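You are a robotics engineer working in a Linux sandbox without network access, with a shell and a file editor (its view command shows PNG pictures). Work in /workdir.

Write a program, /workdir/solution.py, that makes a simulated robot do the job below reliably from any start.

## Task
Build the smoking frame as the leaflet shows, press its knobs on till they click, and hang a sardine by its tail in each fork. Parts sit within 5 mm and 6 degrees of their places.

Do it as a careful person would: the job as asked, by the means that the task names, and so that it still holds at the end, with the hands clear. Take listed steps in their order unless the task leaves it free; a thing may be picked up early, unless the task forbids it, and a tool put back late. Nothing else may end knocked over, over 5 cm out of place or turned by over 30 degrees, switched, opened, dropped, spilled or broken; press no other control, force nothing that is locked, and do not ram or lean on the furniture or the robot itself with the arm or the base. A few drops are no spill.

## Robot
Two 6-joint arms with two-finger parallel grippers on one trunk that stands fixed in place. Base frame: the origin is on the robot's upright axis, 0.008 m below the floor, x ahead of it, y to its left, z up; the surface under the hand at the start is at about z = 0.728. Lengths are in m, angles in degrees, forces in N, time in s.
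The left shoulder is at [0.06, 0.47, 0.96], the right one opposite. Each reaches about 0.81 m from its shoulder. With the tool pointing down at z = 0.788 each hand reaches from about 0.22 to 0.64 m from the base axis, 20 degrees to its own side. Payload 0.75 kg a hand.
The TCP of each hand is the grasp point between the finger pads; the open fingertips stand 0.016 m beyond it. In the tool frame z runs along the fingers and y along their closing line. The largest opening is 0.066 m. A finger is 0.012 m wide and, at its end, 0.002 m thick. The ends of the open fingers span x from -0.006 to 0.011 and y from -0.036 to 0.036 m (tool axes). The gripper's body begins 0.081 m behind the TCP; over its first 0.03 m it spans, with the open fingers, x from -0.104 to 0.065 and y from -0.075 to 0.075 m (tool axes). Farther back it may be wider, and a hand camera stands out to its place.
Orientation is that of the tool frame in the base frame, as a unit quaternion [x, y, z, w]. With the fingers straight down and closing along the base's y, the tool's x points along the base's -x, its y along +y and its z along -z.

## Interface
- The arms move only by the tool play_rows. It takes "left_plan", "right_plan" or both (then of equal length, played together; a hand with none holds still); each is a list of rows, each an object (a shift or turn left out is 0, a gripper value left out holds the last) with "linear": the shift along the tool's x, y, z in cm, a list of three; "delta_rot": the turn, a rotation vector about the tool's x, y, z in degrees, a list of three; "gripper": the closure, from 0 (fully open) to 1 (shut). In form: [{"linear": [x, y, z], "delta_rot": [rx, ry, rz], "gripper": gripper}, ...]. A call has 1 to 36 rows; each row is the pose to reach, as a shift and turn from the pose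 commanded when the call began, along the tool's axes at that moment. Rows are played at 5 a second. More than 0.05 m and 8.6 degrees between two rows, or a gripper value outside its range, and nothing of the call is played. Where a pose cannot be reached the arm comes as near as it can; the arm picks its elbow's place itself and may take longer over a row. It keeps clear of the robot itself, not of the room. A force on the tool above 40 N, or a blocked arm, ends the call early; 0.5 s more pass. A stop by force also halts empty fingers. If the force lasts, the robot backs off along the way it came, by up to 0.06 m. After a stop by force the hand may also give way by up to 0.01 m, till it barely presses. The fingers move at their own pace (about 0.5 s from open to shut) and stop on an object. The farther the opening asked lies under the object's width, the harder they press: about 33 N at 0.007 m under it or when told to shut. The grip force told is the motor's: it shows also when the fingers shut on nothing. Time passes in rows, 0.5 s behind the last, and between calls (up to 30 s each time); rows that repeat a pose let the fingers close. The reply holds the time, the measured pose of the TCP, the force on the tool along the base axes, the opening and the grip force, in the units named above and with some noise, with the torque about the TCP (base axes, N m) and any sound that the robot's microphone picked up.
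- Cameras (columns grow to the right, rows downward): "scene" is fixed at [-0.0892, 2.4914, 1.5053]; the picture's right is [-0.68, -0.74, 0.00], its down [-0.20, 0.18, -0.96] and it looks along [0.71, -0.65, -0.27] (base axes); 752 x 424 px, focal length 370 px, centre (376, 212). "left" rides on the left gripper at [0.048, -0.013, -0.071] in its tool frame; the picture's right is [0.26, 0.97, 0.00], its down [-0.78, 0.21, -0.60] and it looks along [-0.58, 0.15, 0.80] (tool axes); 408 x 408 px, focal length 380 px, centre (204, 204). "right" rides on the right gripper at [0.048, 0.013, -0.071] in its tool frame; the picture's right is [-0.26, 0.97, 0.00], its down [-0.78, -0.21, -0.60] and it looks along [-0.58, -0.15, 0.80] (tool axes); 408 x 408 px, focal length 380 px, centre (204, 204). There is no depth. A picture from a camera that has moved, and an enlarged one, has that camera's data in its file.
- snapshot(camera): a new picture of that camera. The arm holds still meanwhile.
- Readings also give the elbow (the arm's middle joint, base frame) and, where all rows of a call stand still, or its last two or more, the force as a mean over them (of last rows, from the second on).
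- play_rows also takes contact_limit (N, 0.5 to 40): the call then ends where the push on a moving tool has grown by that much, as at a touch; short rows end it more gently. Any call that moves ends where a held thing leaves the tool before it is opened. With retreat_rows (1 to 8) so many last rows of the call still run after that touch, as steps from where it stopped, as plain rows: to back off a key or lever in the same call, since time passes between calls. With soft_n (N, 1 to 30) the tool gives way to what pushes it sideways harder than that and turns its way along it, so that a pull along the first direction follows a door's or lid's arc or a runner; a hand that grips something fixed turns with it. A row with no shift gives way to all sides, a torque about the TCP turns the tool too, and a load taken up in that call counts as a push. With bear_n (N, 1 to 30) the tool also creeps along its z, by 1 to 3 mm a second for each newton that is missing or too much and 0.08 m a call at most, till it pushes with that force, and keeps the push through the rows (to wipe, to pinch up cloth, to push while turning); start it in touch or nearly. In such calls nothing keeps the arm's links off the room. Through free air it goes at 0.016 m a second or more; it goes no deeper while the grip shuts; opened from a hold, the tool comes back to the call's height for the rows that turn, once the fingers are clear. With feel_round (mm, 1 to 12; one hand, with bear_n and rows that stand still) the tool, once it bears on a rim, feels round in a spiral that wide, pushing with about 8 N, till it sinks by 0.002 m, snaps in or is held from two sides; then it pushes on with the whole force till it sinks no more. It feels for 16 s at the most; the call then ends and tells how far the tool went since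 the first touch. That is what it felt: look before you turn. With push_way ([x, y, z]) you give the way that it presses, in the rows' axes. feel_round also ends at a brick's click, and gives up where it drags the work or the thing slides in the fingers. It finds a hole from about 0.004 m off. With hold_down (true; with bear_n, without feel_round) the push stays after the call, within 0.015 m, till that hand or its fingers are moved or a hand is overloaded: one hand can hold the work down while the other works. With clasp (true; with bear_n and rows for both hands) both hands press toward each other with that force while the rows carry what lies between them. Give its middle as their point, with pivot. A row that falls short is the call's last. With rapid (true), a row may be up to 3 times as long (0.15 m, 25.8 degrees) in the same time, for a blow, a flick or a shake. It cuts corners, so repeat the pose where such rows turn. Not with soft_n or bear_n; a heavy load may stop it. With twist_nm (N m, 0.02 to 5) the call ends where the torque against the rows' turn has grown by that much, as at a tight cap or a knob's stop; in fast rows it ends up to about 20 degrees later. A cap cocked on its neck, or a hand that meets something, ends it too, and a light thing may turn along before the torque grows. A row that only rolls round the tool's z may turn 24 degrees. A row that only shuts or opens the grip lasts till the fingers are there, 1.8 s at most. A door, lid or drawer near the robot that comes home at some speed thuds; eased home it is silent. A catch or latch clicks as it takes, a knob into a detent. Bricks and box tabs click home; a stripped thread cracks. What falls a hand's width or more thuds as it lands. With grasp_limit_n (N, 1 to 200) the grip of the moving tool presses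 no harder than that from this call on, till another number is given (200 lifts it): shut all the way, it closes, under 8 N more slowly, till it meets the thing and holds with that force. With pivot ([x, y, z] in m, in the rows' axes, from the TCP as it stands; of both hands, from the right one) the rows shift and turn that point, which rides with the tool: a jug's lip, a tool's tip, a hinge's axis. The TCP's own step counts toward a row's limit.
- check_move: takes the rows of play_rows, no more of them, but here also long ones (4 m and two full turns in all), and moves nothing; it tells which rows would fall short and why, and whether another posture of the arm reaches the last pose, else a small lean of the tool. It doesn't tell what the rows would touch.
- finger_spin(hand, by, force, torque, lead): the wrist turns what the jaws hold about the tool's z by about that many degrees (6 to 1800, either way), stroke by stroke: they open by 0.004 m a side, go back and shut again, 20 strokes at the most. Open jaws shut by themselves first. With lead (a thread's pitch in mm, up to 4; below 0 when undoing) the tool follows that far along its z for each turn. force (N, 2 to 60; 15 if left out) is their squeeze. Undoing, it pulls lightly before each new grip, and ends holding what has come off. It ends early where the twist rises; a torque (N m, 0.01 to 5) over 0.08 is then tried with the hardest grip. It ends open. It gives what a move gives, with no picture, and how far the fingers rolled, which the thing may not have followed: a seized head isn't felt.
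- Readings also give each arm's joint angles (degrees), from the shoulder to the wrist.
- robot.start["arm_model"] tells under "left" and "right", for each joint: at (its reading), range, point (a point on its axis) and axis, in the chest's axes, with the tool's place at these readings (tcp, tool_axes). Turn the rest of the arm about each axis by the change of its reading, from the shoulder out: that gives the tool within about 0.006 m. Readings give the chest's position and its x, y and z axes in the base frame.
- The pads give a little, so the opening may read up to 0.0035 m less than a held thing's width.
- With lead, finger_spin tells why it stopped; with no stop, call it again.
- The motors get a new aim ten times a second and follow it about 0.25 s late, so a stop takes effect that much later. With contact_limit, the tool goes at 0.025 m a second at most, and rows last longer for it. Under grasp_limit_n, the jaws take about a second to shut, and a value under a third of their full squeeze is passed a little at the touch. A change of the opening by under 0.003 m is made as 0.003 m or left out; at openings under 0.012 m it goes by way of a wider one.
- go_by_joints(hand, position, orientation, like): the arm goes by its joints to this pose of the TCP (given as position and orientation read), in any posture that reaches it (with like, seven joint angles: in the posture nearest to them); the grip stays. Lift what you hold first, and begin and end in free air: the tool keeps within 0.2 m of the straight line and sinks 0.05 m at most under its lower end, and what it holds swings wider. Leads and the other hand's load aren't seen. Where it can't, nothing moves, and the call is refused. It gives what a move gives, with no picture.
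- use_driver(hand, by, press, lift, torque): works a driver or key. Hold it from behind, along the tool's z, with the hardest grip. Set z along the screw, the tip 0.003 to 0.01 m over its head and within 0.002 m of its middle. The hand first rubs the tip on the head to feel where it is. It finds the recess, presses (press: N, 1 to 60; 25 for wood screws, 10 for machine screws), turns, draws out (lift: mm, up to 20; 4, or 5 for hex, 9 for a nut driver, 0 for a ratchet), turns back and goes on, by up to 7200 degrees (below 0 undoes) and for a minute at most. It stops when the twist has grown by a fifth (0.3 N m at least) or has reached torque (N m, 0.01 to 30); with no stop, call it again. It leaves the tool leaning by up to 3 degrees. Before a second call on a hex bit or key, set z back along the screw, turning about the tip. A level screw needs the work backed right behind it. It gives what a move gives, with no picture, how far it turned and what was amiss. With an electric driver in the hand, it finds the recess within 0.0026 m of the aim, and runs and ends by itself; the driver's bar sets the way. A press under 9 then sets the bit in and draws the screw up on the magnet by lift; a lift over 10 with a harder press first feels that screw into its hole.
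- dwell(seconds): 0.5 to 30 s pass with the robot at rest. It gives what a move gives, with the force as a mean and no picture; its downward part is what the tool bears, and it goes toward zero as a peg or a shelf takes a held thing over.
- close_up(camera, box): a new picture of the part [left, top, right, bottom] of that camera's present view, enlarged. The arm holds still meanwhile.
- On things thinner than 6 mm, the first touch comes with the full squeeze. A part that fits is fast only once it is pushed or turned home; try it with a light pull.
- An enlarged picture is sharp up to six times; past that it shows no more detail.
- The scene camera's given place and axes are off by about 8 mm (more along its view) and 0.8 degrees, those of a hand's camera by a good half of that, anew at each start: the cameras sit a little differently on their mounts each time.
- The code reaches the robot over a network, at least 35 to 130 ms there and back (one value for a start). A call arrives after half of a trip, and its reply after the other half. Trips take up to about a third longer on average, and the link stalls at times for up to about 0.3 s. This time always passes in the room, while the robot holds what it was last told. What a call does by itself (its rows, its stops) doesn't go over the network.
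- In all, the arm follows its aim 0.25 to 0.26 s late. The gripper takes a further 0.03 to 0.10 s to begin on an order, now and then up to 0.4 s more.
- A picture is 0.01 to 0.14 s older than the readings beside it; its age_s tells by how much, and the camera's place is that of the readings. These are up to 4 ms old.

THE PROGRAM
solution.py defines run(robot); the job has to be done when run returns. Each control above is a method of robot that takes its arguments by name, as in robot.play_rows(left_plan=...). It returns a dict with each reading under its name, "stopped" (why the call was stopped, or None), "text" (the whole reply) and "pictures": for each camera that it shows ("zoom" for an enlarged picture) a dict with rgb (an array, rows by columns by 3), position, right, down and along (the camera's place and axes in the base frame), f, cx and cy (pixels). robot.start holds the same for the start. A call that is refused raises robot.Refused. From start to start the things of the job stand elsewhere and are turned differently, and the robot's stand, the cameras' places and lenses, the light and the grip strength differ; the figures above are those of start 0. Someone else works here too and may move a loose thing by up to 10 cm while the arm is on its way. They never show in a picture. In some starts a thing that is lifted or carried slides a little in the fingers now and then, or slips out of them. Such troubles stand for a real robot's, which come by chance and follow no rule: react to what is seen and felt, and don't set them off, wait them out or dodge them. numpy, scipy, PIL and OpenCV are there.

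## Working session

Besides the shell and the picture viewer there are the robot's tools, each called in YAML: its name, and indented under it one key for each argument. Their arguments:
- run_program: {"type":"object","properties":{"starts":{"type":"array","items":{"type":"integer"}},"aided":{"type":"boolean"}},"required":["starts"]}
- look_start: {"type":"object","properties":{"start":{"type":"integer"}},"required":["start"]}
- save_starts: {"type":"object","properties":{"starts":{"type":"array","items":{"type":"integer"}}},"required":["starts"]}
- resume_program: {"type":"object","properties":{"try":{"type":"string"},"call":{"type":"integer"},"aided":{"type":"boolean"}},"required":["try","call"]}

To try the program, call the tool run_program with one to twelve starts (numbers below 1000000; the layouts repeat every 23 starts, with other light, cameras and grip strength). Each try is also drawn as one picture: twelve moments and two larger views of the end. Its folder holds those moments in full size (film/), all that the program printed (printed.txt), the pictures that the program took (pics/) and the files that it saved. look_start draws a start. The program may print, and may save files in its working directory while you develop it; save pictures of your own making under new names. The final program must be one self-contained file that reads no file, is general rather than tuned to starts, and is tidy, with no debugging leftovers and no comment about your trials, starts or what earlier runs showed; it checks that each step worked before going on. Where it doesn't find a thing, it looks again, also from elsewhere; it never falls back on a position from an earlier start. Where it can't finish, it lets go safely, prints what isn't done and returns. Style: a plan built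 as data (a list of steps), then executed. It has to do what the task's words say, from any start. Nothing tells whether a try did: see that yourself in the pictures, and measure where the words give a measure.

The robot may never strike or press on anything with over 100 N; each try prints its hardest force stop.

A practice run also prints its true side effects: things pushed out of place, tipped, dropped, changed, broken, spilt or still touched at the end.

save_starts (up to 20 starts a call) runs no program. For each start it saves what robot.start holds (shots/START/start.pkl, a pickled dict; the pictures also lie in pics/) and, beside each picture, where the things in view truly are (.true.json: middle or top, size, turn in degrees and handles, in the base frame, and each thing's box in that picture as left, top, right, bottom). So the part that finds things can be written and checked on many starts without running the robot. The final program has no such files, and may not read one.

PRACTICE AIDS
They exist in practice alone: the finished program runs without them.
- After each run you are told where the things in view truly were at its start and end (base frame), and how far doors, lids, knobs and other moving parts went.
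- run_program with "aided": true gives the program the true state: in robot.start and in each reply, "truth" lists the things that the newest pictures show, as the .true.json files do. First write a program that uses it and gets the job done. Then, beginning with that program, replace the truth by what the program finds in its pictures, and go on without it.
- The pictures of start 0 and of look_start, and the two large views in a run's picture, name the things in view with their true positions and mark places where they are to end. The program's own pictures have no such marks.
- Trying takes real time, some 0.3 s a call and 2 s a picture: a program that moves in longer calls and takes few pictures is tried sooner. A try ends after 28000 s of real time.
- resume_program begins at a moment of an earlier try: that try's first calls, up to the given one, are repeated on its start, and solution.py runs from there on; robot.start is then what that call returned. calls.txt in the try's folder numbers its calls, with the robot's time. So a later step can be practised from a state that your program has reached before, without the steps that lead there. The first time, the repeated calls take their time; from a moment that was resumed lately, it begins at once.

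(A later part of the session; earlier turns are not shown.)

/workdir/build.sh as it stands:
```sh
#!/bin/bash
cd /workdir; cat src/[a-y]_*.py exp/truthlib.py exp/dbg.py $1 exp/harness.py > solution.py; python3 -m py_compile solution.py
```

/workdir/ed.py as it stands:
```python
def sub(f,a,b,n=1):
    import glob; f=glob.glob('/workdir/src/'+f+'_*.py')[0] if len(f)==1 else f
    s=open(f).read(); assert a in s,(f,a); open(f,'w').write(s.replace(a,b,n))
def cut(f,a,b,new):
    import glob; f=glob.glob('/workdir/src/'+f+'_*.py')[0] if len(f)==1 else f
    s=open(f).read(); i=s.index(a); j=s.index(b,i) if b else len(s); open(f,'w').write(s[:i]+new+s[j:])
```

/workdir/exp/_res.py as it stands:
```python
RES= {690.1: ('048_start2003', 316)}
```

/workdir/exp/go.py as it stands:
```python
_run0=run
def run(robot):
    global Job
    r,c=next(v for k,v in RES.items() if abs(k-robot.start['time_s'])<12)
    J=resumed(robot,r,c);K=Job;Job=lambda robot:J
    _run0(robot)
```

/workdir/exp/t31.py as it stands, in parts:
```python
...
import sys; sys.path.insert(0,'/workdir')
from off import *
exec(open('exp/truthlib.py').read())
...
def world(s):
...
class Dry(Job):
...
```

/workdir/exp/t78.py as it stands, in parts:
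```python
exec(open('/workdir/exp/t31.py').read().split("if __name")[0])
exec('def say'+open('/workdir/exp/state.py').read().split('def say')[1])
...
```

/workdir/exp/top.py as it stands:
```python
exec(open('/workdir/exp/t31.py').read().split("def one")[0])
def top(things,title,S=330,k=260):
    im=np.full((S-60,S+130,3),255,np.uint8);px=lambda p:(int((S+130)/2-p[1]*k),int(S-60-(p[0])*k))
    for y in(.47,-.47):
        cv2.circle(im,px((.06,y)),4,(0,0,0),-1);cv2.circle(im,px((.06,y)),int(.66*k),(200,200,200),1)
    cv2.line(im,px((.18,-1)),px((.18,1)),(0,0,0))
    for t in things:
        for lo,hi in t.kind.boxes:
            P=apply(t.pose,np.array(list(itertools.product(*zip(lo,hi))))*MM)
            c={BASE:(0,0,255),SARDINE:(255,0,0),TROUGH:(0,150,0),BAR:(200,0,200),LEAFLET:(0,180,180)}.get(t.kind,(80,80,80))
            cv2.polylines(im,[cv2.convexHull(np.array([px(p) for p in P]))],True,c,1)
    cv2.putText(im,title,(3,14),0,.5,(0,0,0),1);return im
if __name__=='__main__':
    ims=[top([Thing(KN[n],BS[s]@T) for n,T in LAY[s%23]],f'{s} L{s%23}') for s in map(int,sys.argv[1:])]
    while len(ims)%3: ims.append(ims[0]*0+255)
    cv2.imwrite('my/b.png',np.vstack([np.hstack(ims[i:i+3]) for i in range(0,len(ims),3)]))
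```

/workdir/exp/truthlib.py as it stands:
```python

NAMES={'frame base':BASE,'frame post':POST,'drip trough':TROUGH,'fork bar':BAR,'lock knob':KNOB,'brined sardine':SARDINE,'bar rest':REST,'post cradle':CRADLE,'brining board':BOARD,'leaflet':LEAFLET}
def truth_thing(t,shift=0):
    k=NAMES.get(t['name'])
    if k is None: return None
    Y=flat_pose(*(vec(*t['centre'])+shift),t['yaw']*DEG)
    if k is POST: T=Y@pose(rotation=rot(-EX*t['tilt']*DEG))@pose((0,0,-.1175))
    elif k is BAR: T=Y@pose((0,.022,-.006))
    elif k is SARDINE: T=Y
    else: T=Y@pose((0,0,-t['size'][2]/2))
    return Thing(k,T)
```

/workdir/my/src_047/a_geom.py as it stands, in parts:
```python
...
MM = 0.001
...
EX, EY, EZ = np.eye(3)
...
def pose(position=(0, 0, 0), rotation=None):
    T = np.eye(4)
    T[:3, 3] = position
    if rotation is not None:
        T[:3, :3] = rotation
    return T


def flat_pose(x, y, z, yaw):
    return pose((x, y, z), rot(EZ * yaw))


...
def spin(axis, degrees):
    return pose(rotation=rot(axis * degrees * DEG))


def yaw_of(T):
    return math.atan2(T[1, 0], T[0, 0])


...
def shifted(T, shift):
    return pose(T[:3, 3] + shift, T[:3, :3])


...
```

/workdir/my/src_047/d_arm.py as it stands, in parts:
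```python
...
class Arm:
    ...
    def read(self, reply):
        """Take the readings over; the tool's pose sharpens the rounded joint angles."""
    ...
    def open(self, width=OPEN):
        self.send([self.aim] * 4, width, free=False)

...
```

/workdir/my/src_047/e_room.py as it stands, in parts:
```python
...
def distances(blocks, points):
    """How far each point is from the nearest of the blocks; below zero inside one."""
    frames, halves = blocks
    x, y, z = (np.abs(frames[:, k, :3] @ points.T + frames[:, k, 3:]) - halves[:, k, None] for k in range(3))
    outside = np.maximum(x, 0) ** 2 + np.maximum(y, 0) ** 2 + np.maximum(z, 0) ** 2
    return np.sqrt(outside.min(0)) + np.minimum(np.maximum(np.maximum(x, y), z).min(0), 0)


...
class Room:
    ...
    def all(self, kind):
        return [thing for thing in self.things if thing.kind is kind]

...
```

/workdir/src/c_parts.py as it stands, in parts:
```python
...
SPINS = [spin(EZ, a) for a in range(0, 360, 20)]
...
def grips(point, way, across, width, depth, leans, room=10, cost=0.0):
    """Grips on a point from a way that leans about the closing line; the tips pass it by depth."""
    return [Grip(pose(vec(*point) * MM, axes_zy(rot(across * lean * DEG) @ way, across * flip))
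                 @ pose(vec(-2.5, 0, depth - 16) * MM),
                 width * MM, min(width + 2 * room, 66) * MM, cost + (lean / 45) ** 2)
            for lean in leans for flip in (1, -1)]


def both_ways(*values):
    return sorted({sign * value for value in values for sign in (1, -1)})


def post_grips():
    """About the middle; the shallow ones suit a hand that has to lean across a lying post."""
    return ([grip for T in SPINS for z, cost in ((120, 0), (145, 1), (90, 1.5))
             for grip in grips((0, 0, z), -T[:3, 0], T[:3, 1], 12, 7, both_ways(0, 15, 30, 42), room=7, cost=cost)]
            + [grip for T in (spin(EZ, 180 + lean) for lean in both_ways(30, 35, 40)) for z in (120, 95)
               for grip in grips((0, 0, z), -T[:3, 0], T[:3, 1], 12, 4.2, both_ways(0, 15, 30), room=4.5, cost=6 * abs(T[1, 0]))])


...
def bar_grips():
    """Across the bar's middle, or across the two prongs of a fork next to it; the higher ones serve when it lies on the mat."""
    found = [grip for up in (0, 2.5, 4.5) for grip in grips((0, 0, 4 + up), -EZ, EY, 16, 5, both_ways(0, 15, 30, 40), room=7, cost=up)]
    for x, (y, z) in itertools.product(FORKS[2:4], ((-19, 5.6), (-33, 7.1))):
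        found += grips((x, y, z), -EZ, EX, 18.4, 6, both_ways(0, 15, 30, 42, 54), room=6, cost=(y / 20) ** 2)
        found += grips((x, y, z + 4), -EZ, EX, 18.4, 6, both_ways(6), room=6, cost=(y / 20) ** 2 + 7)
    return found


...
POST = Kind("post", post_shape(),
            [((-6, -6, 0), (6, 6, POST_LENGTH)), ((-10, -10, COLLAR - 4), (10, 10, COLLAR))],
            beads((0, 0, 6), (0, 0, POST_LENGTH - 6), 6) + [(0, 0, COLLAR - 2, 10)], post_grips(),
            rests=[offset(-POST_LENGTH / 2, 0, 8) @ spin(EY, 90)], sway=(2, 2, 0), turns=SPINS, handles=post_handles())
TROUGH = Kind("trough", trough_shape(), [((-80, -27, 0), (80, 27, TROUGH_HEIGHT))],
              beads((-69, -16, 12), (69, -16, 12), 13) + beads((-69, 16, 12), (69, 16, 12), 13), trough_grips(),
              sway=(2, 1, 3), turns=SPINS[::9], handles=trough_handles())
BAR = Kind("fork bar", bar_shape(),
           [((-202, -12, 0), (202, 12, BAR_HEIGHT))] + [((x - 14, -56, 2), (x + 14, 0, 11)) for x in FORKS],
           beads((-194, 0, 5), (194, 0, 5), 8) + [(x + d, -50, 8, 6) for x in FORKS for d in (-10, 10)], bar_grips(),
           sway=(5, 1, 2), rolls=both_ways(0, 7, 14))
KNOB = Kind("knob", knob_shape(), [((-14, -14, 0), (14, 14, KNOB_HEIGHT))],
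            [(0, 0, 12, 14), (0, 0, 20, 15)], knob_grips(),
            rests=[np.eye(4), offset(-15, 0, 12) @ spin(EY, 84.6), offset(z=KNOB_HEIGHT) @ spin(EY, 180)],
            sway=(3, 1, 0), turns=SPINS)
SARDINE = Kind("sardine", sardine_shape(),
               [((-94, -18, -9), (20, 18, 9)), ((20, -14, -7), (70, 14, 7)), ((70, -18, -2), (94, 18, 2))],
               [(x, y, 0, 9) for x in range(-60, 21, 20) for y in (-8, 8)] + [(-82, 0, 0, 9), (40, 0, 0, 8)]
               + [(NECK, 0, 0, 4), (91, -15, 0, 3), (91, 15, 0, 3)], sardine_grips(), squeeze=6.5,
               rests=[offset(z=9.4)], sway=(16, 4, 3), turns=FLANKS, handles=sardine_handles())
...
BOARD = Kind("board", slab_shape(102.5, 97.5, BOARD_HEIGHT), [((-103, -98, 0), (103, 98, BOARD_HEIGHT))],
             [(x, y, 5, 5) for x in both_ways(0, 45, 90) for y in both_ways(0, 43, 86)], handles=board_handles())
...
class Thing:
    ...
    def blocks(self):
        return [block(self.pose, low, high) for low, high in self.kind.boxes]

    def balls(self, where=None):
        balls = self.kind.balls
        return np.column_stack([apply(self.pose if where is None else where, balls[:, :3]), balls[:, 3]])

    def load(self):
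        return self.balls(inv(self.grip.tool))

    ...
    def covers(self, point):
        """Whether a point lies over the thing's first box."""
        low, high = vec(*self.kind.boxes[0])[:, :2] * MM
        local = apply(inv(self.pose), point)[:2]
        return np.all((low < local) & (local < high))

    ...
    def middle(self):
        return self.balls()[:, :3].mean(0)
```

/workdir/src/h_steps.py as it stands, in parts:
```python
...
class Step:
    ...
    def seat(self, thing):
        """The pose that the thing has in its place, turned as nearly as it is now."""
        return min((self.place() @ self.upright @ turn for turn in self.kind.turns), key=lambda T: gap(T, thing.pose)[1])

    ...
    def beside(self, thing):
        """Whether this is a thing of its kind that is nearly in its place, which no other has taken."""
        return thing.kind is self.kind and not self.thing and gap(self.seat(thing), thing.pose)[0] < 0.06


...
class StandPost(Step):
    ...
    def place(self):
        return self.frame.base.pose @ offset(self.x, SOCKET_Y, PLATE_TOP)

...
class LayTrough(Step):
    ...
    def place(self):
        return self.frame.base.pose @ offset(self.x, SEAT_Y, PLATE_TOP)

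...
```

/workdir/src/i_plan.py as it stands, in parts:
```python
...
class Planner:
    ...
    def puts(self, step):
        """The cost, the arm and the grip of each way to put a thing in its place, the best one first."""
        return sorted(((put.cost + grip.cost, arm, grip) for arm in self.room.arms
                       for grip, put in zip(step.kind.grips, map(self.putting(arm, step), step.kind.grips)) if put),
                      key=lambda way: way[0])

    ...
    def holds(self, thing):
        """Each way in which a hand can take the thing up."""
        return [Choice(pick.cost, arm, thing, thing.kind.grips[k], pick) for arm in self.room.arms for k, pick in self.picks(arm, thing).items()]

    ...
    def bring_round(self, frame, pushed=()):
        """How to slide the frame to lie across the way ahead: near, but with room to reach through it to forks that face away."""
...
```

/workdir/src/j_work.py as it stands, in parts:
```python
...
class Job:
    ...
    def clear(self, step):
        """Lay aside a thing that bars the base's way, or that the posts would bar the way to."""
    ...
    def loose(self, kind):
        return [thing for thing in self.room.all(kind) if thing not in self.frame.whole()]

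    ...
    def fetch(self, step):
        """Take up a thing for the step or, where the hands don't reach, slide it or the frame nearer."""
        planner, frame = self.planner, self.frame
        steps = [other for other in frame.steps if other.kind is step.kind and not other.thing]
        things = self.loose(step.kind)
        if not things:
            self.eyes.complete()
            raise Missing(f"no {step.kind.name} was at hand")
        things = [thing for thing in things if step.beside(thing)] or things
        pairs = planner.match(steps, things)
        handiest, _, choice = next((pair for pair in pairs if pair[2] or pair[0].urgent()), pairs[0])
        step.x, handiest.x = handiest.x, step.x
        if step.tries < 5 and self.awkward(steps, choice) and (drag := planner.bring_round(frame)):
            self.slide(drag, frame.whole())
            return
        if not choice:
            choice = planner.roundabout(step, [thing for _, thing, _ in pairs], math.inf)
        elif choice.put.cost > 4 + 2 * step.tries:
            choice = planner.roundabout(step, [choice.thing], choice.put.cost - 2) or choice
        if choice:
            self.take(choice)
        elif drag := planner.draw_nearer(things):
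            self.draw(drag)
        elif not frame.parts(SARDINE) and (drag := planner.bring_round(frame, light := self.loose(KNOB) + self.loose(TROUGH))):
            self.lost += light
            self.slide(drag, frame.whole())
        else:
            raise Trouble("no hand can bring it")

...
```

```bash
cd /workdir && sed -n 30,80p exp/t31.py | cut -c1-240
```

```text
    def draw(J,c):
        if c.grip.width: return J.slide(c,[c.thing])
        T=c.thing.pose@c.grip.tool;c.thing.pose=shifted(c.thing.pose,(apply(T@c.pick.way[-1],FINGERTIP)-apply(T,FINGERTIP))*(1,1,0));J.out+='h' 
def one(s,keep=None):
    L,F,P=world(s);R=L.room;out=[];t0=time.time();J=Dry(L,F,P)
    st=F.steps[0]
    while not st.done:
        st.tries+=.5;J.c=None;J.clear(st)
        if J.c: J.c.arm.held=J.c.thing;J.c.thing.grip=J.c.grip;J.errand=J.c
    out.append(J.out or '.')
    for st in [s for s in F.steps if s.kind]:
        st.tries=1
        J.out='';J.c=None;things=[t for t in R.all(st.kind) if t not in F.whole()]
        try:
            for k in range(9):
                if not J.c: J.fetch(st)
            if not J.c: raise Trouble()
            c=J.c;th=c.thing;p=c.put
            out.append(J.out+(f'{c.arm.side[0]}{c.cost:.0f}' if p else 'rel'))
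        except Trouble:
            if not things: out.append('---');continue
            th=things[0];pk=any(P.picks(a,t) for a in R.arms for t in things);pt=any(f(g) for f in[P.putting(a,st) for a in R.arms] for g in st.kind.grips)
            out.append(J.out+('REL' if pk and pt else 'PUT' if pk else 'PIK' if pt else 'NON'))
        st.thing=th;th.pose=st.seat(th)
    if keep is not None: keep+=J.trace
    B=F.base.pose
    return f'{s:3d} L{s%23:<2d} {BS[s][0,3]:.2f} {BS[s][1,3]:+.2f} {yaw_of(BS[s])/DEG:4.0f} '+' '.join(out)+(f' -> {B[0,3]:.2f} {B[1,3]:.2f} {yaw_of(B)/DEG:.0f}' if 'D' in ''.join(out) else '')+f' {time.time()-t0:.0f}s'
UNIQ=list({(s%23,round(BS[s][0,3]/.02),round(BS[s][1,3]/.02)):s for s in sorted(BS,reverse=True) if BS[s] is not None}.values())
if __name__=='__main__':
    import multiprocessing as mp
    ss=[int(a) for a in sys.argv[1:]] or sorted(UNIQ,key=lambda s:(s%23,s))
    with mp.Pool(2) as p:
        for r in p.imap(one,ss): print(r,flush=True)
```

```bash
cd /workdir && cat > exp/t87.py <<'E'
"""drop each thing after it was taken, near where it was taken or near its place; can the planner go on?"""
exec(open('/workdir/exp/t31.py').read().split("if __name__")[0])
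KIND=KN[sys.argv[1]];N=int(sys.argv[2])
def drop(J,st,t,rng,near):
    R=J.room;blocks=R.blocks([t]+(R.all(BOARD) if t.kind is SARDINE else []))
    for n in range(20000):
        rest=spin(EX,6) if t.kind is BAR else t.kind.rests[rng.integers(len(t.kind.rests))]
        T=flat_pose(*near[:2,3]+rng.normal(size=2)*.05,R.table+rng.uniform(-.5,1.)*MM,yaw_of(near)+rng.normal()*(.3 if t.kind is BAR else 1))@rest
        B=t.balls(T)
        if t.kind is SARDINE and any(b.covers(B[:,:3].mean(0)) for b in R.all(BOARD)): T=shifted(T,.01*EZ)
        if (distances(blocks,B[:,:3])-B[:,3]).min()>0 and distances(R.mat,B[:,:3]).max()<0: return T
def go(J,st):
    J.out='';J.c=None;st.tries=1
    try:
        for k in range(9):
            st.tries+=.5
            if not J.c: J.fetch(st)
    except Trouble: pass
    return J.c
def one(s):
    L,F,P=world(s);R=L.room;J=Dry(L,F,P);J.lost=[];rng=np.random.default_rng(s);o=[]
    st=F.steps[0]
    while not st.done:
        st.tries+=.5;J.c=None;J.clear(st)
        if J.c: J.c.arm.held=J.c.thing;J.c.thing.grip=J.c.grip;J.errand=J.c
    S=[s for s in F.steps if s.kind];last=[s for s in S if s.kind is KIND][-1]
    for st in S:
        c=go(J,st);th=c.thing if c else J.loose(st.kind)[0]
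        if st is last: break
        st.thing=th;th.pose=st.seat(th)
    keep=[t.pose for t in R.things];was=th.pose
    for k in range(N):
        for t,T in zip(R.things,keep): t.pose=T
        T=drop(J,st,th,rng,was if k<N/2 else st.place())
        if T is None: o.append('-');continue
        th.pose=T;c=go(J,st)
        o.append(J.out+(f'{c.cost:.0f}' if c and c.put else 'rel' if c else f'NOHOLD{T[:2,3].round(2)}' if not P.holds(th) else 'NOPUT' if not P.puts(st) else 'STUCK'))
        if not c: pickle.dump([(t.kind.name,t.pose) for t in R.things],open(f'/tmp/stuck_{s}_{k}.pkl','wb'))
    return f'{s}: '+' '.join(o)
if __name__=='__main__':
    import multiprocessing as mp
    with mp.Pool(2) as p:
        for r in p.imap(one,[int(a) for a in sys.argv[3:]] or range(23)): print(r,flush=True)
E
time python exp/t87.py "fork bar" 6 2>&1 | tail -30
```

```text
0: DD7 DD6 DD8 Drel rel rel
1: DD8 DD7 DD7 DDNOHOLD[0.66 0.  ] DDNOHOLD[0.65 0.13] DDNOHOLD[0.61 0.  ]
2: 7 6 6 6 8 8
3: DD8 DDrel DD8 DDNOHOLD[ 0.72 -0.05] DDNOHOLD[ 0.73 -0.04] DDNOHOLD[ 0.72 -0.02]
4: DD7 DD9 DD9 DDNOHOLD[0.7  0.01] 10 DDNOHOLD[ 0.67 -0.05]
5: rel 13 rel 8 7 8
6: DD8 DD8 DD7 DNOHOLD[ 0.63 -0.07] NOHOLD[ 0.66 -0.08] DDNOHOLD[ 0.68 -0.01]
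7: DNOHOLD[ 0.23 -0.03] D6 DNOHOLD[ 0.24 -0.06] 6 D6 8
8: DD7 DD8 DD8 DDNOHOLD[ 0.66 -0.09] DDNOHOLD[ 0.63 -0.12] DDNOHOLD[ 0.64 -0.12]
9: DD7 rel Drel DDNOHOLD[ 0.72 -0.05] rel Drel
10: Drel DDrel Drel Drel DDDNOHOLD[ 0.73 -0.21] DDNOHOLD[ 0.73 -0.15]
11: NOHOLD[ 0.22 -0.03] NOHOLD[0.22 0.03] NOHOLD[0.22 0.03] 10 9 8
12: D9 D8 D8 DNOHOLD[ 0.62 -0.02] DNOHOLD[ 0.63 -0.09] DNOHOLD[0.63 0.01]
13: D7 DD8 DD11 DDNOHOLD[ 0.65 -0.04] 8 DDNOHOLD[0.62 0.04]
14: DD7 DD5 rel DDNOHOLD[ 0.7  -0.01] DDNOHOLD[0.72 0.1 ] DDNOHOLD[0.68 0.07]
15: DD7 DD8 DD7 DDNOHOLD[0.62 0.04] DDNOHOLD[ 0.63 -0.03] DDNOHOLD[0.62 0.01]
16: D9 D8 D8 DNOHOLD[ 0.61 -0.07] DNOHOLD[ 0.63 -0.06] DNOHOLD[ 0.62 -0.03]
17: D5 D6 D5 D6 DDDNOHOLD[0.71 0.29] DDDNOHOLD[0.73 0.25]
18: DDDDDDDNOHOLD[0.24 0.37] DDDDNOHOLD[0.24 0.31] 8 DD7 8 rel
19: 7 rel 8 NOHOLD[0.6  0.04] 8 9
20: Drel Drel Drel DDNOHOLD[ 0.68 -0.01] DDNOHOLD[ 0.66 -0.05] DDDNOHOLD[0.65 0.06]
21: rel rel rel 7 8 8
22: DD6 DD8 DD8 DDNOHOLD[ 0.68 -0.12] D7 DDNOHOLD[ 0.68 -0.07]
real	3m37.635s
user	6m40.953s
sys	0m2.185s
```

```bash
cd /workdir && python - <<'E'
from ed import *
sub('c','''        found += grips((x, y, z + 4), -EZ, EX, 18.4, 6, both_ways(6), room=6, cost=(y / 20) ** 2 + 7)''',
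'''        found += grips((x, y, z + 5), -EZ, EX, 18.4, 6, both_ways(6, 20, 36), room=6, cost=(y / 20) ** 2 + 7)''')
E
time python exp/t87.py "fork bar" 8 7 11 18 19 2>&1 | tail -30
```

```text
7: Drel D6 Drel 8 6 D6 8 NOHOLD[ 0.59 -0.01]
11: rel rel rel rel 10 9 8 NOHOLD[ 0.62 -0.06]
18: DDrel DDrel 8 DDrel DD7 8 10 D6
19: 7 rel 8 7 14 8 9 14
real	0m49.496s
user	1m28.083s
sys	0m0.947s
```

```bash
cd /workdir && for k in post trough knob; do echo $k; python exp/t87.py $k 6 2>&1 | tail -30 | tr '\n' '|'; echo; done
```

```text
post
0: rel 2 1 DDNOHOLD[ 0.55 -0.04] DDNOHOLD[0.71 0.15] DDNOHOLD[ 0.69 -0.01]|1: 2 rel 1 DDNOHOLD[ 0.64 -0.01] DDNOHOLD[ 0.63 -0.08] 2|2: 1 2 3 2 1 3|3: DDDNOHOLD[ 0.27 -0.26] 6 2 DDNOHOLD[ 0.65 -0.1 ] DDNOHOLD[ 0.69 -0.13] DDNOHOLD[ 0.66 -0.12]|4: 2 2 1 2 5 DNOHOLD[ 0.59 -0.12]|5: rel DNOHOLD[0.19 0.11] DNOHOLD[0.23 0.15] 1 DNOHOLD[0.61 0.08] D2|6: 2 1 1 DDNOHOLD[ 0.66 -0.07] DDNOHOLD[ 0.69 -0.08] DDNOHOLD[ 0.78 -0.1 ]|7: DNOHOLD[ 0.24 -0.23] DNOHOLD[ 0.25 -0.18] DNOHOLD[ 0.18 -0.21] 2 1 4|8: DDNOHOLD[ 0.28 -0.09] DDNOHOLD[ 0.27 -0.14] DDNOHOLD[ 0.25 -0.13] DDNOHOLD[ 0.64 -0.11] 1 DDNOHOLD[ 0.67 -0.06]|9: 0 2 DDDNOHOLD[ 0.41 -0.32] DDDNOHOLD[ 0.72 -0.13] DDDNOHOLD[ 0.44 -0.31] DDDNOHOLD[ 0.72 -0.2 ]|10: 0 0 2 DDNOHOLD[ 0.84 -0.33] DDNOHOLD[ 0.65 -0.46] DDNOHOLD[ 0.82 -0.41]|11: NOHOLD[ 0.38 -0.29] 1 4 NOHOLD[ 0.53 -0.03] 3 NOHOLD[0.57 0.04]|12: 2 DNOHOLD[ 0.3  -0.28] 3 DNOHOLD[ 0.67 -0.17] 4 DNOHOLD[ 0.65 -0.12]|13: 2 2 DNOHOLD[ 0.27 -0.15] DNOHOLD[ 0.56 -0.04] DNOHOLD[ 0.64 -0.04] 7|14: 1 1 DDNOHOLD[ 0.24 -0.39] DDNOHOLD[0.68 0.08] DDNOHOLD[ 0.71 -0.03] DDNOHOLD[0.64 0.07]|15: 1 DDNOHOLD[ 0.26 -0.22] 1 DDNOHOLD[ 0.79 -0.19] DDNOHOLD[ 0.61 -0.04] DDNOHOLD[0.67 0.05]|16: 1 1 1 3 DDNOHOLD[0.64 0.01] 3|17: 1 8 6 DDSTUCK DDNOHOLD[0.66 0.26] DDNOHOLD[0.79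 0.3 ]|18: DSTUCK DSTUCK DNOHOLD[0.16 0.76] DNOHOLD[0.86 0.35] DNOHOLD[0.84 0.36] DNOHOLD[0.84 0.18]|19: DNOHOLD[ 0.22 -0.12] DNOHOLD[ 0.22 -0.1 ] DNOHOLD[ 0.22 -0.07] DNOHOLD[0.57 0.02] D3 5|20: 2 DDNOHOLD[ 0.27 -0.09] DDNOHOLD[ 0.29 -0.08] 6 2 DDNOHOLD[ 0.53 -0.28]|21: 1 1 1 4 3 1|22: rel 5 DNOHOLD[ 0.25 -0.23] DNOHOLD[ 0.61 -0.16] DNOHOLD[ 0.6  -0.11] DNOHOLD[ 0.63 -0.07]|
trough
0: 3 9 3 3 3 3|1: 4 5 4 5 4 DDNOHOLD[ 0.68 -0.06]|2: 2 9 2 2 2 2|3: 2 2 2 3 D15 2|4: rel 1 1 1 1 DDDNOHOLD[ 0.64 -0.16]|5: 4 3 3 rel 3 3|6: 4 rel 4 DNOHOLD[ 0.72 -0.07] 4 5|7: 0 0 0 1 rel 1|8: 2 3 3 3 3 3|9: 2 2 5 2 2 rel|10: 2 2 2 2 2 2|11: 1 1 1 rel 1 rel|12: 2 2 2 2 2 3|13: 2 2 2 rel 3 2|14: 5 5 5 5 5 DDNOHOLD[ 0.65 -0.04]|15: 3 3 2 3 3 3|16: 3 3 3 3 DNOHOLD[ 0.64 -0.1 ] DNOHOLD[ 0.65 -0.08]|17: 1 1 1 1 rel rel|18: 0 0 0 0 0 0|19: 2 2 rel rel 2 2|20: 6 4 3 DDNOHOLD[ 0.69 -0.09] DDNOHOLD[ 0.69 -0.14] 3|21: 4 4 4 NOHOLD[0.66 0.07] 4 rel|22: 1 1 1 1 1 1|
knob
Still running in the background as job /tmp/bash_jobs.1000/f5ff04b39e96 (pid 12001).
```

```bash
cd /workdir && sed -n '/^def post_shape/,/^$/p;/^def post_grips/,/^$/p;/^def knob_grips/,/^$/p;/^def knob_shape/,/^$/p' src/c_parts.py; sed -n '/^BASE = /,/^REST/p' src/c_parts.py
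```

```text
def post_shape():
    """Origin under the foot; z runs up to the pin."""
    s = Shape()
    s.turned([(4.9, 0), (6, 1.7), (6, COLLAR - 4), (10, COLLAR - 4), (10, COLLAR), (4, COLLAR),
              (4, POST_LENGTH - 4.4), (1.6, POST_LENGTH)], rings=(0, 3, 4, 7))
    return s

def knob_shape():
    """Origin under the hole; z runs up to the head."""
    s = Shape(dark=True)
    s.turned([(12, 0), (12, 18), (14, 21), (14, 27), (10, KNOB_HEIGHT)], rings=(0, 2, 3, 4))
    return s

def post_grips():
    """About the middle; the shallow ones suit a hand that has to lean across a lying post."""
    return ([grip for T in SPINS for z, cost in ((120, 0), (145, 1), (90, 1.5))
             for grip in grips((0, 0, z), -T[:3, 0], T[:3, 1], 12, 7, both_ways(0, 15, 30, 42), room=7, cost=cost)]
            + [grip for T in (spin(EZ, 180 + lean) for lean in both_ways(30, 35, 40)) for z in (120, 95)
               for grip in grips((0, 0, z), -T[:3, 0], T[:3, 1], 12, 4.2, both_ways(0, 15, 30), room=4.5, cost=6 * abs(T[1, 0]))])

def knob_grips():
    return [grip for T in SPINS[:9] for z, leans in ((24, (0, 15, 30, 40, 50, 70, 90)), (19, (125,)))
            for grip in grips((0, 0, z), -EZ, T[:3, 1], 28, 10, both_ways(*leans), room=8)]

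BASE = Kind("base", base_shape(),
            [((-210, -55, 0), (210, 55, PLATE_TOP))]
            + [((x - 11, SOCKET_Y - 11, 0), (x + 11, SOCKET_Y + 11, SOCKET_TOP)) for x in both_ways(SOCKET_X)],
            [(x, y, PLATE_TOP, 0) for x in (-210, 210) for y in (-55, 55)] + [(0, 0, PLATE_TOP, 0)]
            + [(x, SOCKET_Y, SOCKET_TOP - 11, 11) for x in both_ways(SOCKET_X)], handles=base_handles())
POST = Kind("post", post_shape(),
            [((-6, -6, 0), (6, 6, POST_LENGTH)), ((-10, -10, COLLAR - 4), (10, 10, COLLAR))],
            beads((0, 0, 6), (0, 0, POST_LENGTH - 6), 6) + [(0, 0, COLLAR - 2, 10)], post_grips(),
            rests=[offset(-POST_LENGTH / 2, 0, 8) @ spin(EY, 90)], sway=(2, 2, 0), turns=SPINS, handles=post_handles())
TROUGH = Kind("trough", trough_shape(), [((-80, -27, 0), (80, 27, TROUGH_HEIGHT))],
              beads((-69, -16, 12), (69, -16, 12), 13) + beads((-69, 16, 12), (69, 16, 12), 13), trough_grips(),
              sway=(2, 1, 3), turns=SPINS[::9], handles=trough_handles())
BAR = Kind("fork bar", bar_shape(),
           [((-202, -12, 0), (202, 12, BAR_HEIGHT))] + [((x - 14, -56, 2), (x + 14, 0, 11)) for x in FORKS],
           beads((-194, 0, 5), (194, 0, 5), 8) + [(x + d, -50, 8, 6) for x in FORKS for d in (-10, 10)], bar_grips(),
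           sway=(5, 1, 2), rolls=both_ways(0, 7, 14))
KNOB = Kind("knob", knob_shape(), [((-14, -14, 0), (14, 14, KNOB_HEIGHT))],
            [(0, 0, 12, 14), (0, 0, 20, 15)], knob_grips(),
            rests=[np.eye(4), offset(-15, 0, 12) @ spin(EY, 84.6), offset(z=KNOB_HEIGHT) @ spin(EY, 180)],
            sway=(3, 1, 0), turns=SPINS)
SARDINE = Kind("sardine", sardine_shape(),
               [((-94, -18, -9), (20, 18, 9)), ((20, -14, -7), (70, 14, 7)), ((70, -18, -2), (94, 18, 2))],
               [(x, y, 0, 9) for x in range(-60, 21, 20) for y in (-8, 8)] + [(-82, 0, 0, 9), (40, 0, 0, 8)]
               + [(NECK, 0, 0, 4), (91, -15, 0, 3), (91, 15, 0, 3)], sardine_grips(), squeeze=6.5,
               rests=[offset(z=9.4)], sway=(16, 4, 3), turns=FLANKS, handles=sardine_handles())
CRADLE = Kind("cradle", slab_shape(80, 22, 4),
              [((-80, -22, 0), (80, 22, 4))] + [((x - 8, -15, 0), (x + 8, 15, 18)) for x in (-66, 66)],
              [(x, y, 2, 2) for x in range(-70, 71, 20) for y in (-15, 15)])
REST = Kind("bar rest", Shape(), [((-124, -8, 0), (124, 8, 5))] + [((x - 9, -18, 0), (x + 9, 18, REST_HEIGHT)) for x in (-115, 115)])
```

```bash
cd /workdir && sleep 120; tail -2 /tmp/bash_jobs.1000/f5ff04b39e96/stdout; cat /tmp/bash_jobs.1000/f5ff04b39e96/rc
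```

```text
knob
0: rel 2 rel DDDNOHOLD[0.66 0.02] DDDNOHOLD[0.68 0.11] DDDNOHOLD[0.68 0.13]|1: 2 3 1 DNOHOLD[ 0.53 -0.13] 12 1|2: 14 1 4 6 3 13|3: 13 1 1 1 DDNOHOLD[ 0.65 -0.26] D4|4: 13 13 1 4 1 2|5: 13 1 13 DNOHOLD[0.46 0.19] 1 13|6: 16 2 1 DNOHOLD[ 0.61 -0.18] 3 DNOHOLD[ 0.51 -0.23]|7: 13 2 1 5 DNOHOLD[ 0.57 -0.28] 1|8: 12 1 3 12 1 DDNOHOLD[ 0.58 -0.25]|9: 3 12 10 DDNOHOLD[ 0.65 -0.29] DD2 3|10: rel rel 6 DDNOHOLD[0.69 0.01] rel DDNOHOLD[ 0.69 -0.1 ]|11: 0 2 NOHOLD[ 0.39 -0.12] NOHOLD[ 0.46 -0.25] NOHOLD[ 0.55 -0.17] NOHOLD[ 0.56 -0.12]|12: 2 1 13 D1 1 D16|13: 13 13 1 3 1 2|14: 1 3 12 3 DDNOHOLD[ 0.64 -0.06] 2|15: 13 1 12 3 DDNOHOLD[ 0.54 -0.15] DDNOHOLD[ 0.59 -0.17]|16: 10 2 12 1 2 12|17: rel rel 2 DDDNOHOLD[0.72 0.1 ] 2 8|18: rel 3 rel DDDDDNOHOLD[0.81 0.3 ] DDDDDNOHOLD[0.75 0.24] DDDDDNOHOLD[0.75 0.24]|19: 4 2 2 NOHOLD[ 0.6  -0.11] 4 NOHOLD[ 0.4  -0.18]|20: 13 2 1 D19 DNOHOLD[ 0.62 -0.16] DNOHOLD[ 0.62 -0.12]|21: 1 13 13 12 2 12|22: 13 2 1 DDNOHOLD[ 0.69 -0.3 ] DDNOHOLD[ 0.64 -0.2 ] DDNOHOLD[ 0.6  -0.31]|
0
```

```bash
cd /workdir && python - <<'E'
from ed import *
cut('c','def post_grips():','\n\n\ndef ','''def post_grips():
    """About the middle; the shallow ones suit a post that lies on the mat, or a hand that has to lean across it."""
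    return ([grip for T in SPINS for z, cost in ((120, 0), (145, 1), (90, 1.5))
             for grip in grips((0, 0, z), -T[:3, 0], T[:3, 1], 12, 7, both_ways(0, 15, 30, 42), room=7, cost=cost)]
            + [grip for T in (spin(EZ, 180 + lean) for lean in both_ways(0, 15, 30, 35, 40)) for z in (120, 95)
               for grip in grips((0, 0, z), -T[:3, 0], T[:3, 1], 12, 4.2, both_ways(0, 15, 30, 42), room=4.5, cost=3 + abs(T[1, 0]))])''')
E
time python exp/t87.py post 6 2>&1 | tail -30 | tr '\n' '|'
```

```text
0: 4 2 1 DDNOHOLD[ 0.55 -0.04] DDNOHOLD[0.71 0.15] DDNOHOLD[ 0.69 -0.01]|1: 2 6 1 DDNOHOLD[ 0.64 -0.01] DDNOHOLD[ 0.63 -0.08] 2|2: 1 2 3 2 1 3|3: 5 4 2 DDNOHOLD[ 0.65 -0.1 ] DDNOHOLD[ 0.69 -0.13] DDNOHOLD[ 0.66 -0.12]|4: 2 2 1 2 4 DNOHOLD[ 0.59 -0.12]|5: 4 DNOHOLD[0.19 0.11] DNOHOLD[0.23 0.15] 1 DNOHOLD[0.61 0.08] rel|6: 2 1 1 DDNOHOLD[ 0.66 -0.07] DDNOHOLD[ 0.69 -0.08] D7|7: DNOHOLD[ 0.24 -0.23] rel DNOHOLD[ 0.18 -0.21] 2 1 4|8: DDNOHOLD[ 0.28 -0.09] 4 6 DDNOHOLD[ 0.64 -0.11] 1 DDNOHOLD[ 0.67 -0.06]|9: 0 2 DDDNOHOLD[ 0.41 -0.32] DDDNOHOLD[ 0.72 -0.13] DDDNOHOLD[ 0.44 -0.31] DDDNOHOLD[ 0.72 -0.2 ]|10: 0 0 2 10 rel DDNOHOLD[ 0.82 -0.41]|11: rel 1 4 5 3 5|12: 2 DNOHOLD[ 0.3  -0.28] 3 7 4 6|13: 2 2 4 6 DNOHOLD[ 0.64 -0.04] 7|14: 1 1 4 DDNOHOLD[0.68 0.08] DDNOHOLD[ 0.71 -0.03] DDNOHOLD[0.64 0.07]|15: 1 rel 1 6 DDNOHOLD[ 0.61 -0.04] DDNOHOLD[0.67 0.05]|16: 1 1 1 3 DDNOHOLD[0.64 0.01] 3|17: 1 5 6 rel DDNOHOLD[0.66 0.26] DDNOHOLD[0.79 0.3 ]|18: rel rel rel DNOHOLD[0.86 0.35] DNOHOLD[0.84 0.36] DNOHOLD[0.84 0.18]|19: DNOHOLD[ 0.22 -0.12] DNOHOLD[ 0.22 -0.1 ] DNOHOLD[ 0.22 -0.07] 6 D3 4|20: 2 DDNOHOLD[ 0.27 -0.09] rel 6 2 10|21: 1 1 1 4 3 1|22: 5 4 4 DNOHOLD[ 0.61 -0.16] 6 DNOHOLD[ 0.63 -0.07]|
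real	3m31.989s
user	6m42.725s
sys	0m0.655s
```

```bash
cd /workdir && cat > /tmp/t2.py <<'E'
exec(open('/workdir/exp/t31.py').read().split("if __name__")[0])
exec('def top'+open('/workdir/exp/top.py').read().split('def top')[1].split("if __name__")[0])
ims=[]
for s,k in ((9,2),(12,1),(19,0),(8,0),(5,2),(0,3)):
    L,F,P=world(s);R=L.room;R.things=[Thing(KN[n],T) for n,T in pickle.load(open(f'/tmp/stuck_{s}_{k}.pkl','rb'))]
    t=[t for t in R.all(POST) if t.pose[2,2]<.5][0];print(s,k,t.middle.round(3),(t.middle[2]-R.table)/MM,t.pose[:3,2].round(2))
    ims.append(top(R.things,str(s),460,380))
cv2.imwrite('my/b.png',np.vstack([np.hstack(ims[i:i+3]) for i in range(0,len(ims),3)]))
E
python /tmp/t2.py 2>&1 | tail
```

```text
9 2 [ 0.353 -0.209  0.726] 7.71757597748135 [-0.43  0.9   0.  ]
12 1 [ 0.335 -0.158  0.723] 8.614751791427565 [0.28 0.96 0.  ]
19 0 [ 0.218 -0.244  0.721] 8.468992670161656 [-0.04 -1.    0.  ]
8 0 [ 0.316 -0.212  0.732] 8.153250089410035 [ 0.26 -0.97  0.  ]
5 2 [0.232 0.269 0.719] 7.863381123084712 [0.05 1.   0.  ]
0 3 [ 0.673 -0.019  0.736] 8.575861408943508 [0.99 0.17 0.  ]
```

View /workdir/my/b.png

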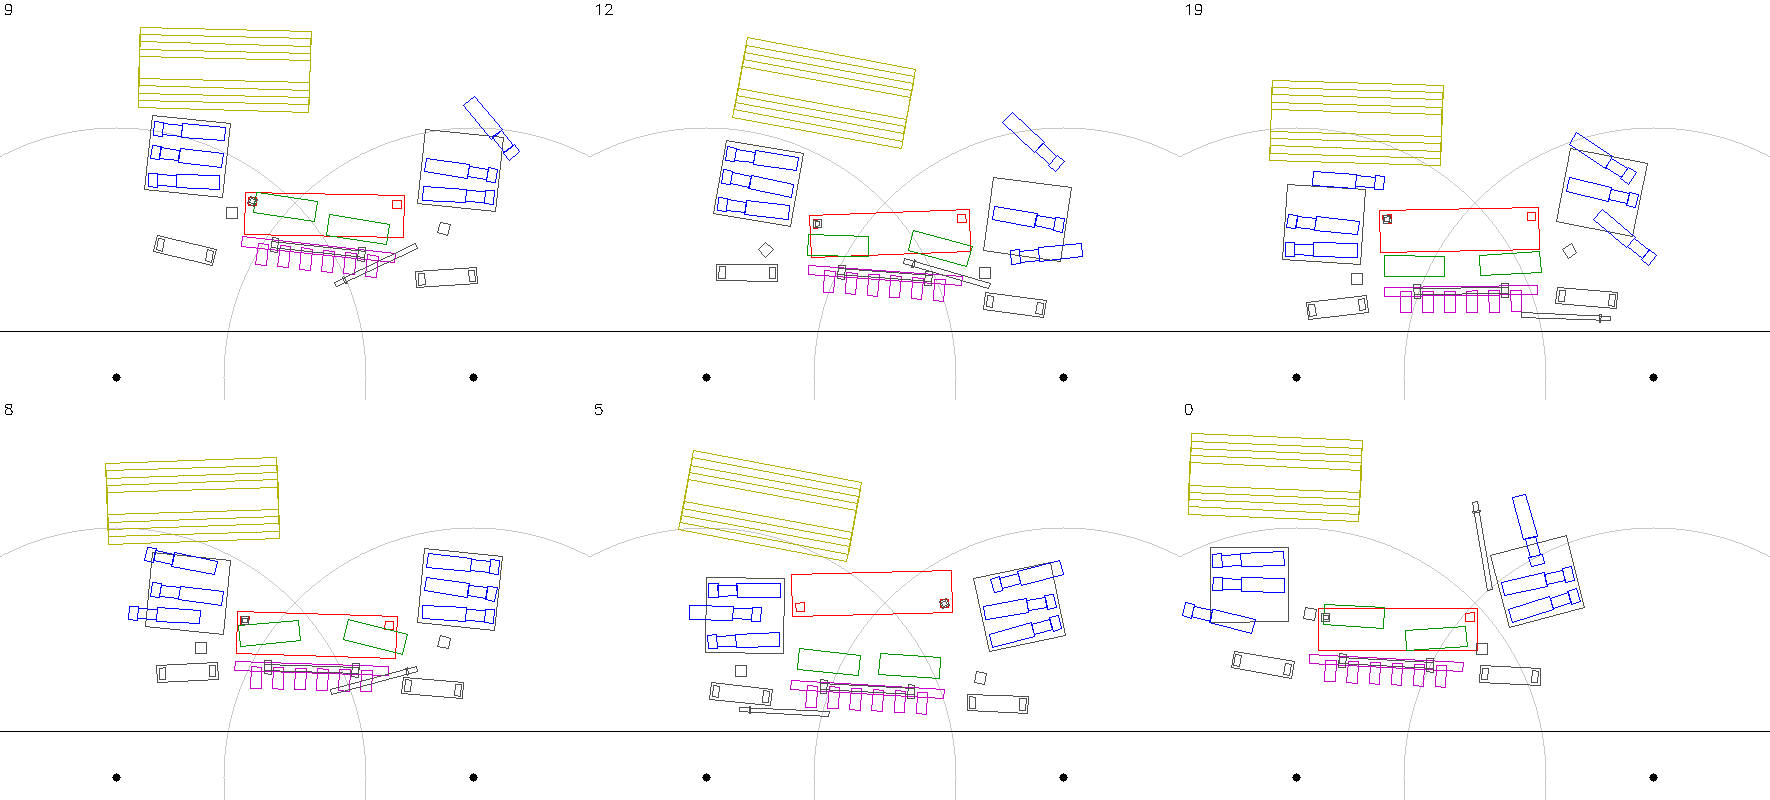

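```bash
cd /workdir && python - <<'E'
from ed import *
sub('j','''        things = [thing for thing in things if step.beside(thing)] or things
''','''        astray = [thing for thing in things if step.beside(thing)]
        things, light = astray or things, astray + self.loose(KNOB)
''')
sub('j','planner.bring_round(frame, light := self.loose(KNOB) + self.loose(TROUGH))','planner.bring_round(frame, light)')
E
sed -n '/def fetch(/,/def compare/p' src/j_work.py; ./build.sh exp/none.py; timeout 550 python exp/t31.py 0 3 5 7 9 11 18 19 2>&1 | tail -10
```

```text
    def fetch(self, step):
        """Take up a thing for the step or, where the hands don't reach, slide it or the frame nearer."""
        planner, frame = self.planner, self.frame
        steps = [other for other in frame.steps if other.kind is step.kind and not other.thing]
        things = self.loose(step.kind)
        if not things:
            self.eyes.complete()
            raise Missing(f"no {step.kind.name} was at hand")
        astray = [thing for thing in things if step.beside(thing)]
        things, light = astray or things, astray + self.loose(KNOB)
        pairs = planner.match(steps, things)
        handiest, _, choice = next((pair for pair in pairs if pair[2] or pair[0].urgent()), pairs[0])
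        step.x, handiest.x = handiest.x, step.x
        if step.tries < 5 and self.awkward(steps, choice) and (drag := planner.bring_round(frame)):
            self.slide(drag, frame.whole())
            return
        if not choice:
            choice = planner.roundabout(step, [thing for _, thing, _ in pairs], math.inf)
        elif choice.put.cost > 4 + 2 * step.tries:
            choice = planner.roundabout(step, [choice.thing], choice.put.cost - 2) or choice
        if choice:
            self.take(choice)
        elif drag := planner.draw_nearer(things):
            self.draw(drag)
        elif not frame.parts(SARDINE) and (drag := planner.bring_round(frame, light)):
            self.lost += light
            self.slide(drag, frame.whole())
        else:
            raise Trouble("no hand can bring it")

    def compare(self, watcher, step, thing, expected, sigma):
  0 L0  0.60 +0.22  -98 . l0 r2 l1 l3 l2 l1 l2 l0 l1 l2 rel rel dddddddddPIK 37s
  3 L3  0.57 -0.05  -92 . l1 r1 l5 r2 r5 l2 r1 l1 r1 l2 r1 dl7 hddddddddPIK 41s
  5 L5  0.50 +0.02   77 . r1 l1 r4 l3 l3 r0 l1 Dr4 l4 r4 l3 r6 l4 -> 0.54 0.03 91 56s
  7 L7  0.48 -0.09  -83 . l6 r1 r2 r0 r2 l1 r1 l1 r0 l2 r1 l7 r1 27s
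  9 L9  0.63 -0.08  -88 . l1 r1 Dr8 r2 r5 l2 r1 l1 r1 r1 rel drel hdrel -> 0.59 -0.08 -103 24s
 11 L11 0.46 +0.03  -89 a l7 r1 l0 r1 l5 l1 r0 l1 r1 l1 r1 l1 r3 30s
 18 L18 0.62 +0.29 -179 . DDl1 l2 l2 l0 l2 Dl1 l2 l0 l1 rel dddddddddPIK dddddrel PIK -> 0.53 0.23 -157 66s
 19 L19 0.48 +0.04  -91 . l1 r1 l1 r2 l2 l1 r1 l1 r1 r2 l1 r2 dddddddddPIK 43s
```

```bash
cd /workdir && diff -rq src my/src_047; sed 's#^from off import \*#exec(open("/workdir/off.py").read().replace("/workdir/src/","/workdir/my/src_047/"))#' exp/t31.py > /tmp/t31old.py && timeout 550 python /tmp/t31old.py 0 7 11 19 2>&1 | tail -10
```

```text
Files src/c_parts.py and my/src_047/c_parts.py differ
Files src/h_steps.py and my/src_047/h_steps.py differ
Files src/i_plan.py and my/src_047/i_plan.py differ
Files src/j_work.py and my/src_047/j_work.py differ
  0 L0  0.60 +0.22  -98 . l0 r2 l1 l3 l2 l1 l2 l0 l1 l2 rel rel dddddddddPIK 33s
  7 L7  0.48 -0.09  -83 . l5 r1 r2 r0 r2 l1 r1 l1 r0 l2 r1 l7 r1 28s
 11 L11 0.46 +0.03  -89 a l7 r1 l0 r1 l5 l1 r0 l1 r1 l1 r1 l1 r3 30s
 19 L19 0.48 +0.04  -91 . l1 r1 l1 r2 l2 l1 r1 l1 r1 r2 l1 r2 dddddddddPIK 43s
```

```bash
cd /workdir && wc -l runs/051_start2003/calls.txt; sed -n '1,2p;$p' runs/051_start2003/calls.txt; cat exp/res.py
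```

```text
426 runs/051_start2003/calls.txt
1 2.0 s play_rows
2 2.8 s go_by_joints
426 953.9 s play_rows

import pickle as _pk
def resumed(robot,run,call):
    log=_pk.load(open(f'/workdir/runs/{run}/log.pkl','rb'))
    now=robot.start;robot.start=_pk.load(open(f'/workdir/shots/{run.split("start")[1]}/start.pkl','rb'))
    robot.log[0]['reply']=robot._strip(robot.start)
    J=Job(robot);R=J.room;KN={k.name:k for k in NAMES.values()}
    S=[e['kw'] for e in log if e['name']=='note' and 'state' in e['kw'] and e['n']<=call][-1]
    R.things=[Thing(KN[n],T) for n,T,g in S['state']];R.mat,R.unknown,R.table=S['mat'],S['unknown'],S['table']
    for t,(n,T,g) in zip(R.things,S['state']): t.grip=g and Grip(*g)
    for s,k in zip(J.frame.steps,S['steps']):
        if k is not None: s.thing=R.things[k];s.watcher=min(R.arms,key=lambda a:norm(a.kin.shoulder-s.thing.middle))
    for s in J.frame.steps:
        if s.kind and not s.thing: break
        s.done=True
    J.frame.base=R.all(BASE)[0]
    for s in J.frame.steps:
        if s.thing:
            x=apply(inv(J.frame.base.pose),s.thing.middle)[0]/MM;o=min([o for o in J.frame.steps if o.kind is s.kind],key=lambda o:abs(o.x-x));s.x,o.x=o.x,s.x
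    for a in R.arms:
        d=dict(S['arms'][a.side]);a.learn(d.pop('errors'));h=d.pop('held');a.__dict__.update(d);a.held=None if h is None else R.things[h];a.read(now)
    J.eyes.daylight=S.get('daylight') or np.median(np.concatenate([p.rgb.max(2)[greenness(p.smooth) > 0.99] for p in [a.lens for a in R.arms]]))
    J.eyes.survey=lambda:J.frame.base
    return J
def truly(robot,near,word='sardine'):
    r=next(e['reply'] for e in robot.log[::-1] if e['reply'] and e['reply'].get('truth') and e['reply'].get('pictures'));t=r['truth']; t=t if isinstance(t,list) else [x for v in t.values() for x in v]
    x=min([x for x in t if word in x['name']],key=lambda x:norm(x['centre']-near),default=None)
    return x and (x['centre'],x['yaw'],x.get('tilt'))
```

```bash
cd /workdir && echo "RES={953.9:('051_start2003',110)}" > exp/_res.py && ./build.sh "exp/res.py exp/_res.py exp/go.py" && echo ok
```

```text
ok
```

resume_program:
  try: "051_start2003"
  call: 426
  aided: true

```text
start 2003: the program ran to its end; ended at 2564 s after 709 calls; force stops 0; side effects: none; picture: runs/052_start2003/film.png
truly, at the start (base frame, m): frame base middle [0.601, -0.027, 0.74], turned 97.0 degrees; frame post middle [0.363, 0.35, 0.739], turned -11.0 degrees; drip trough middle [0.466, 0.079, 0.734], turned -88.0 degrees; frame post middle [0.366, -0.352, 0.739], turned 175.0 degrees; drip trough middle [0.469, -0.103, 0.734], turned -93.0 degrees; fork bar middle [0.375, -0.012, 0.741], turned -91.0 degrees; brined sardine middle [0.519, 0.351, 0.741], turned 76.0 degrees; brined sardine middle [0.587, 0.334, 0.741], turned 85.0 degrees; brined sardine middle [0.653, 0.331, 0.741], turned 88.0 degrees; brined sardine middle [0.528, -0.446, 0.741], turned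 -98.0 degrees; brined sardine middle [0.616, -0.438, 0.741], turned 98.0 degrees; brined sardine middle [0.713, -0.418, 0.735], turned 96.0 degrees; lock knob middle [0.432, 0.247, 0.737], turned -82.0 degrees; lock knob middle [0.43, -0.251, 0.737], turned -102.0 degrees; bar rest middle [0.395, -0.012, 0.729], turned -91.0 degrees; post cradle middle [0.366, -0.339, 0.731], turned -95.0 degrees
truly, at the end (base frame, m): frame base middle [0.552, -0.029, 0.74], turned 91.0 degrees; frame post middle [0.518, 0.16, 0.847], turned 161.0 degrees; drip trough middle [0.562, 0.058, 0.742], turned -89.0 degrees; frame post middle [0.526, -0.219, 0.847], turned -4.0 degrees; drip trough middle [0.563, -0.115, 0.742], turned -89.0 degrees; fork bar middle [0.546, -0.029, 0.945], turned 91.0 degrees; brined sardine middle [0.536, 0.116, 0.876], turned -178.0 degrees; brined sardine middle [0.536, 0.057, 0.876], turned 175.0 degrees; brined sardine middle [0.537, 0.0, 0.876], turned -179.0 degrees; brined sardine middle [0.542, -0.174, 0.876], turned -175.0 degrees; brined sardine middle [0.539, -0.058, 0.876], turned -175.0 degrees; brined sardine middle [0.547, -0.116, 0.877], turned -178.0 degrees; lock knob middle [0.52, 0.16, 0.964], turned -36.0 degrees; lock knob middle [0.527, -0.219, 0.964], turned -159.0 degrees
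```

```bash
cd /workdir && rm -rf my/src_052 && cp -r src my/src_052 && ./build.sh exp/none.py && df -h . | tail -1 && du -sh runs
```

```text
/dev/vda        252G   13G   69G  15% /
10G	runs
```

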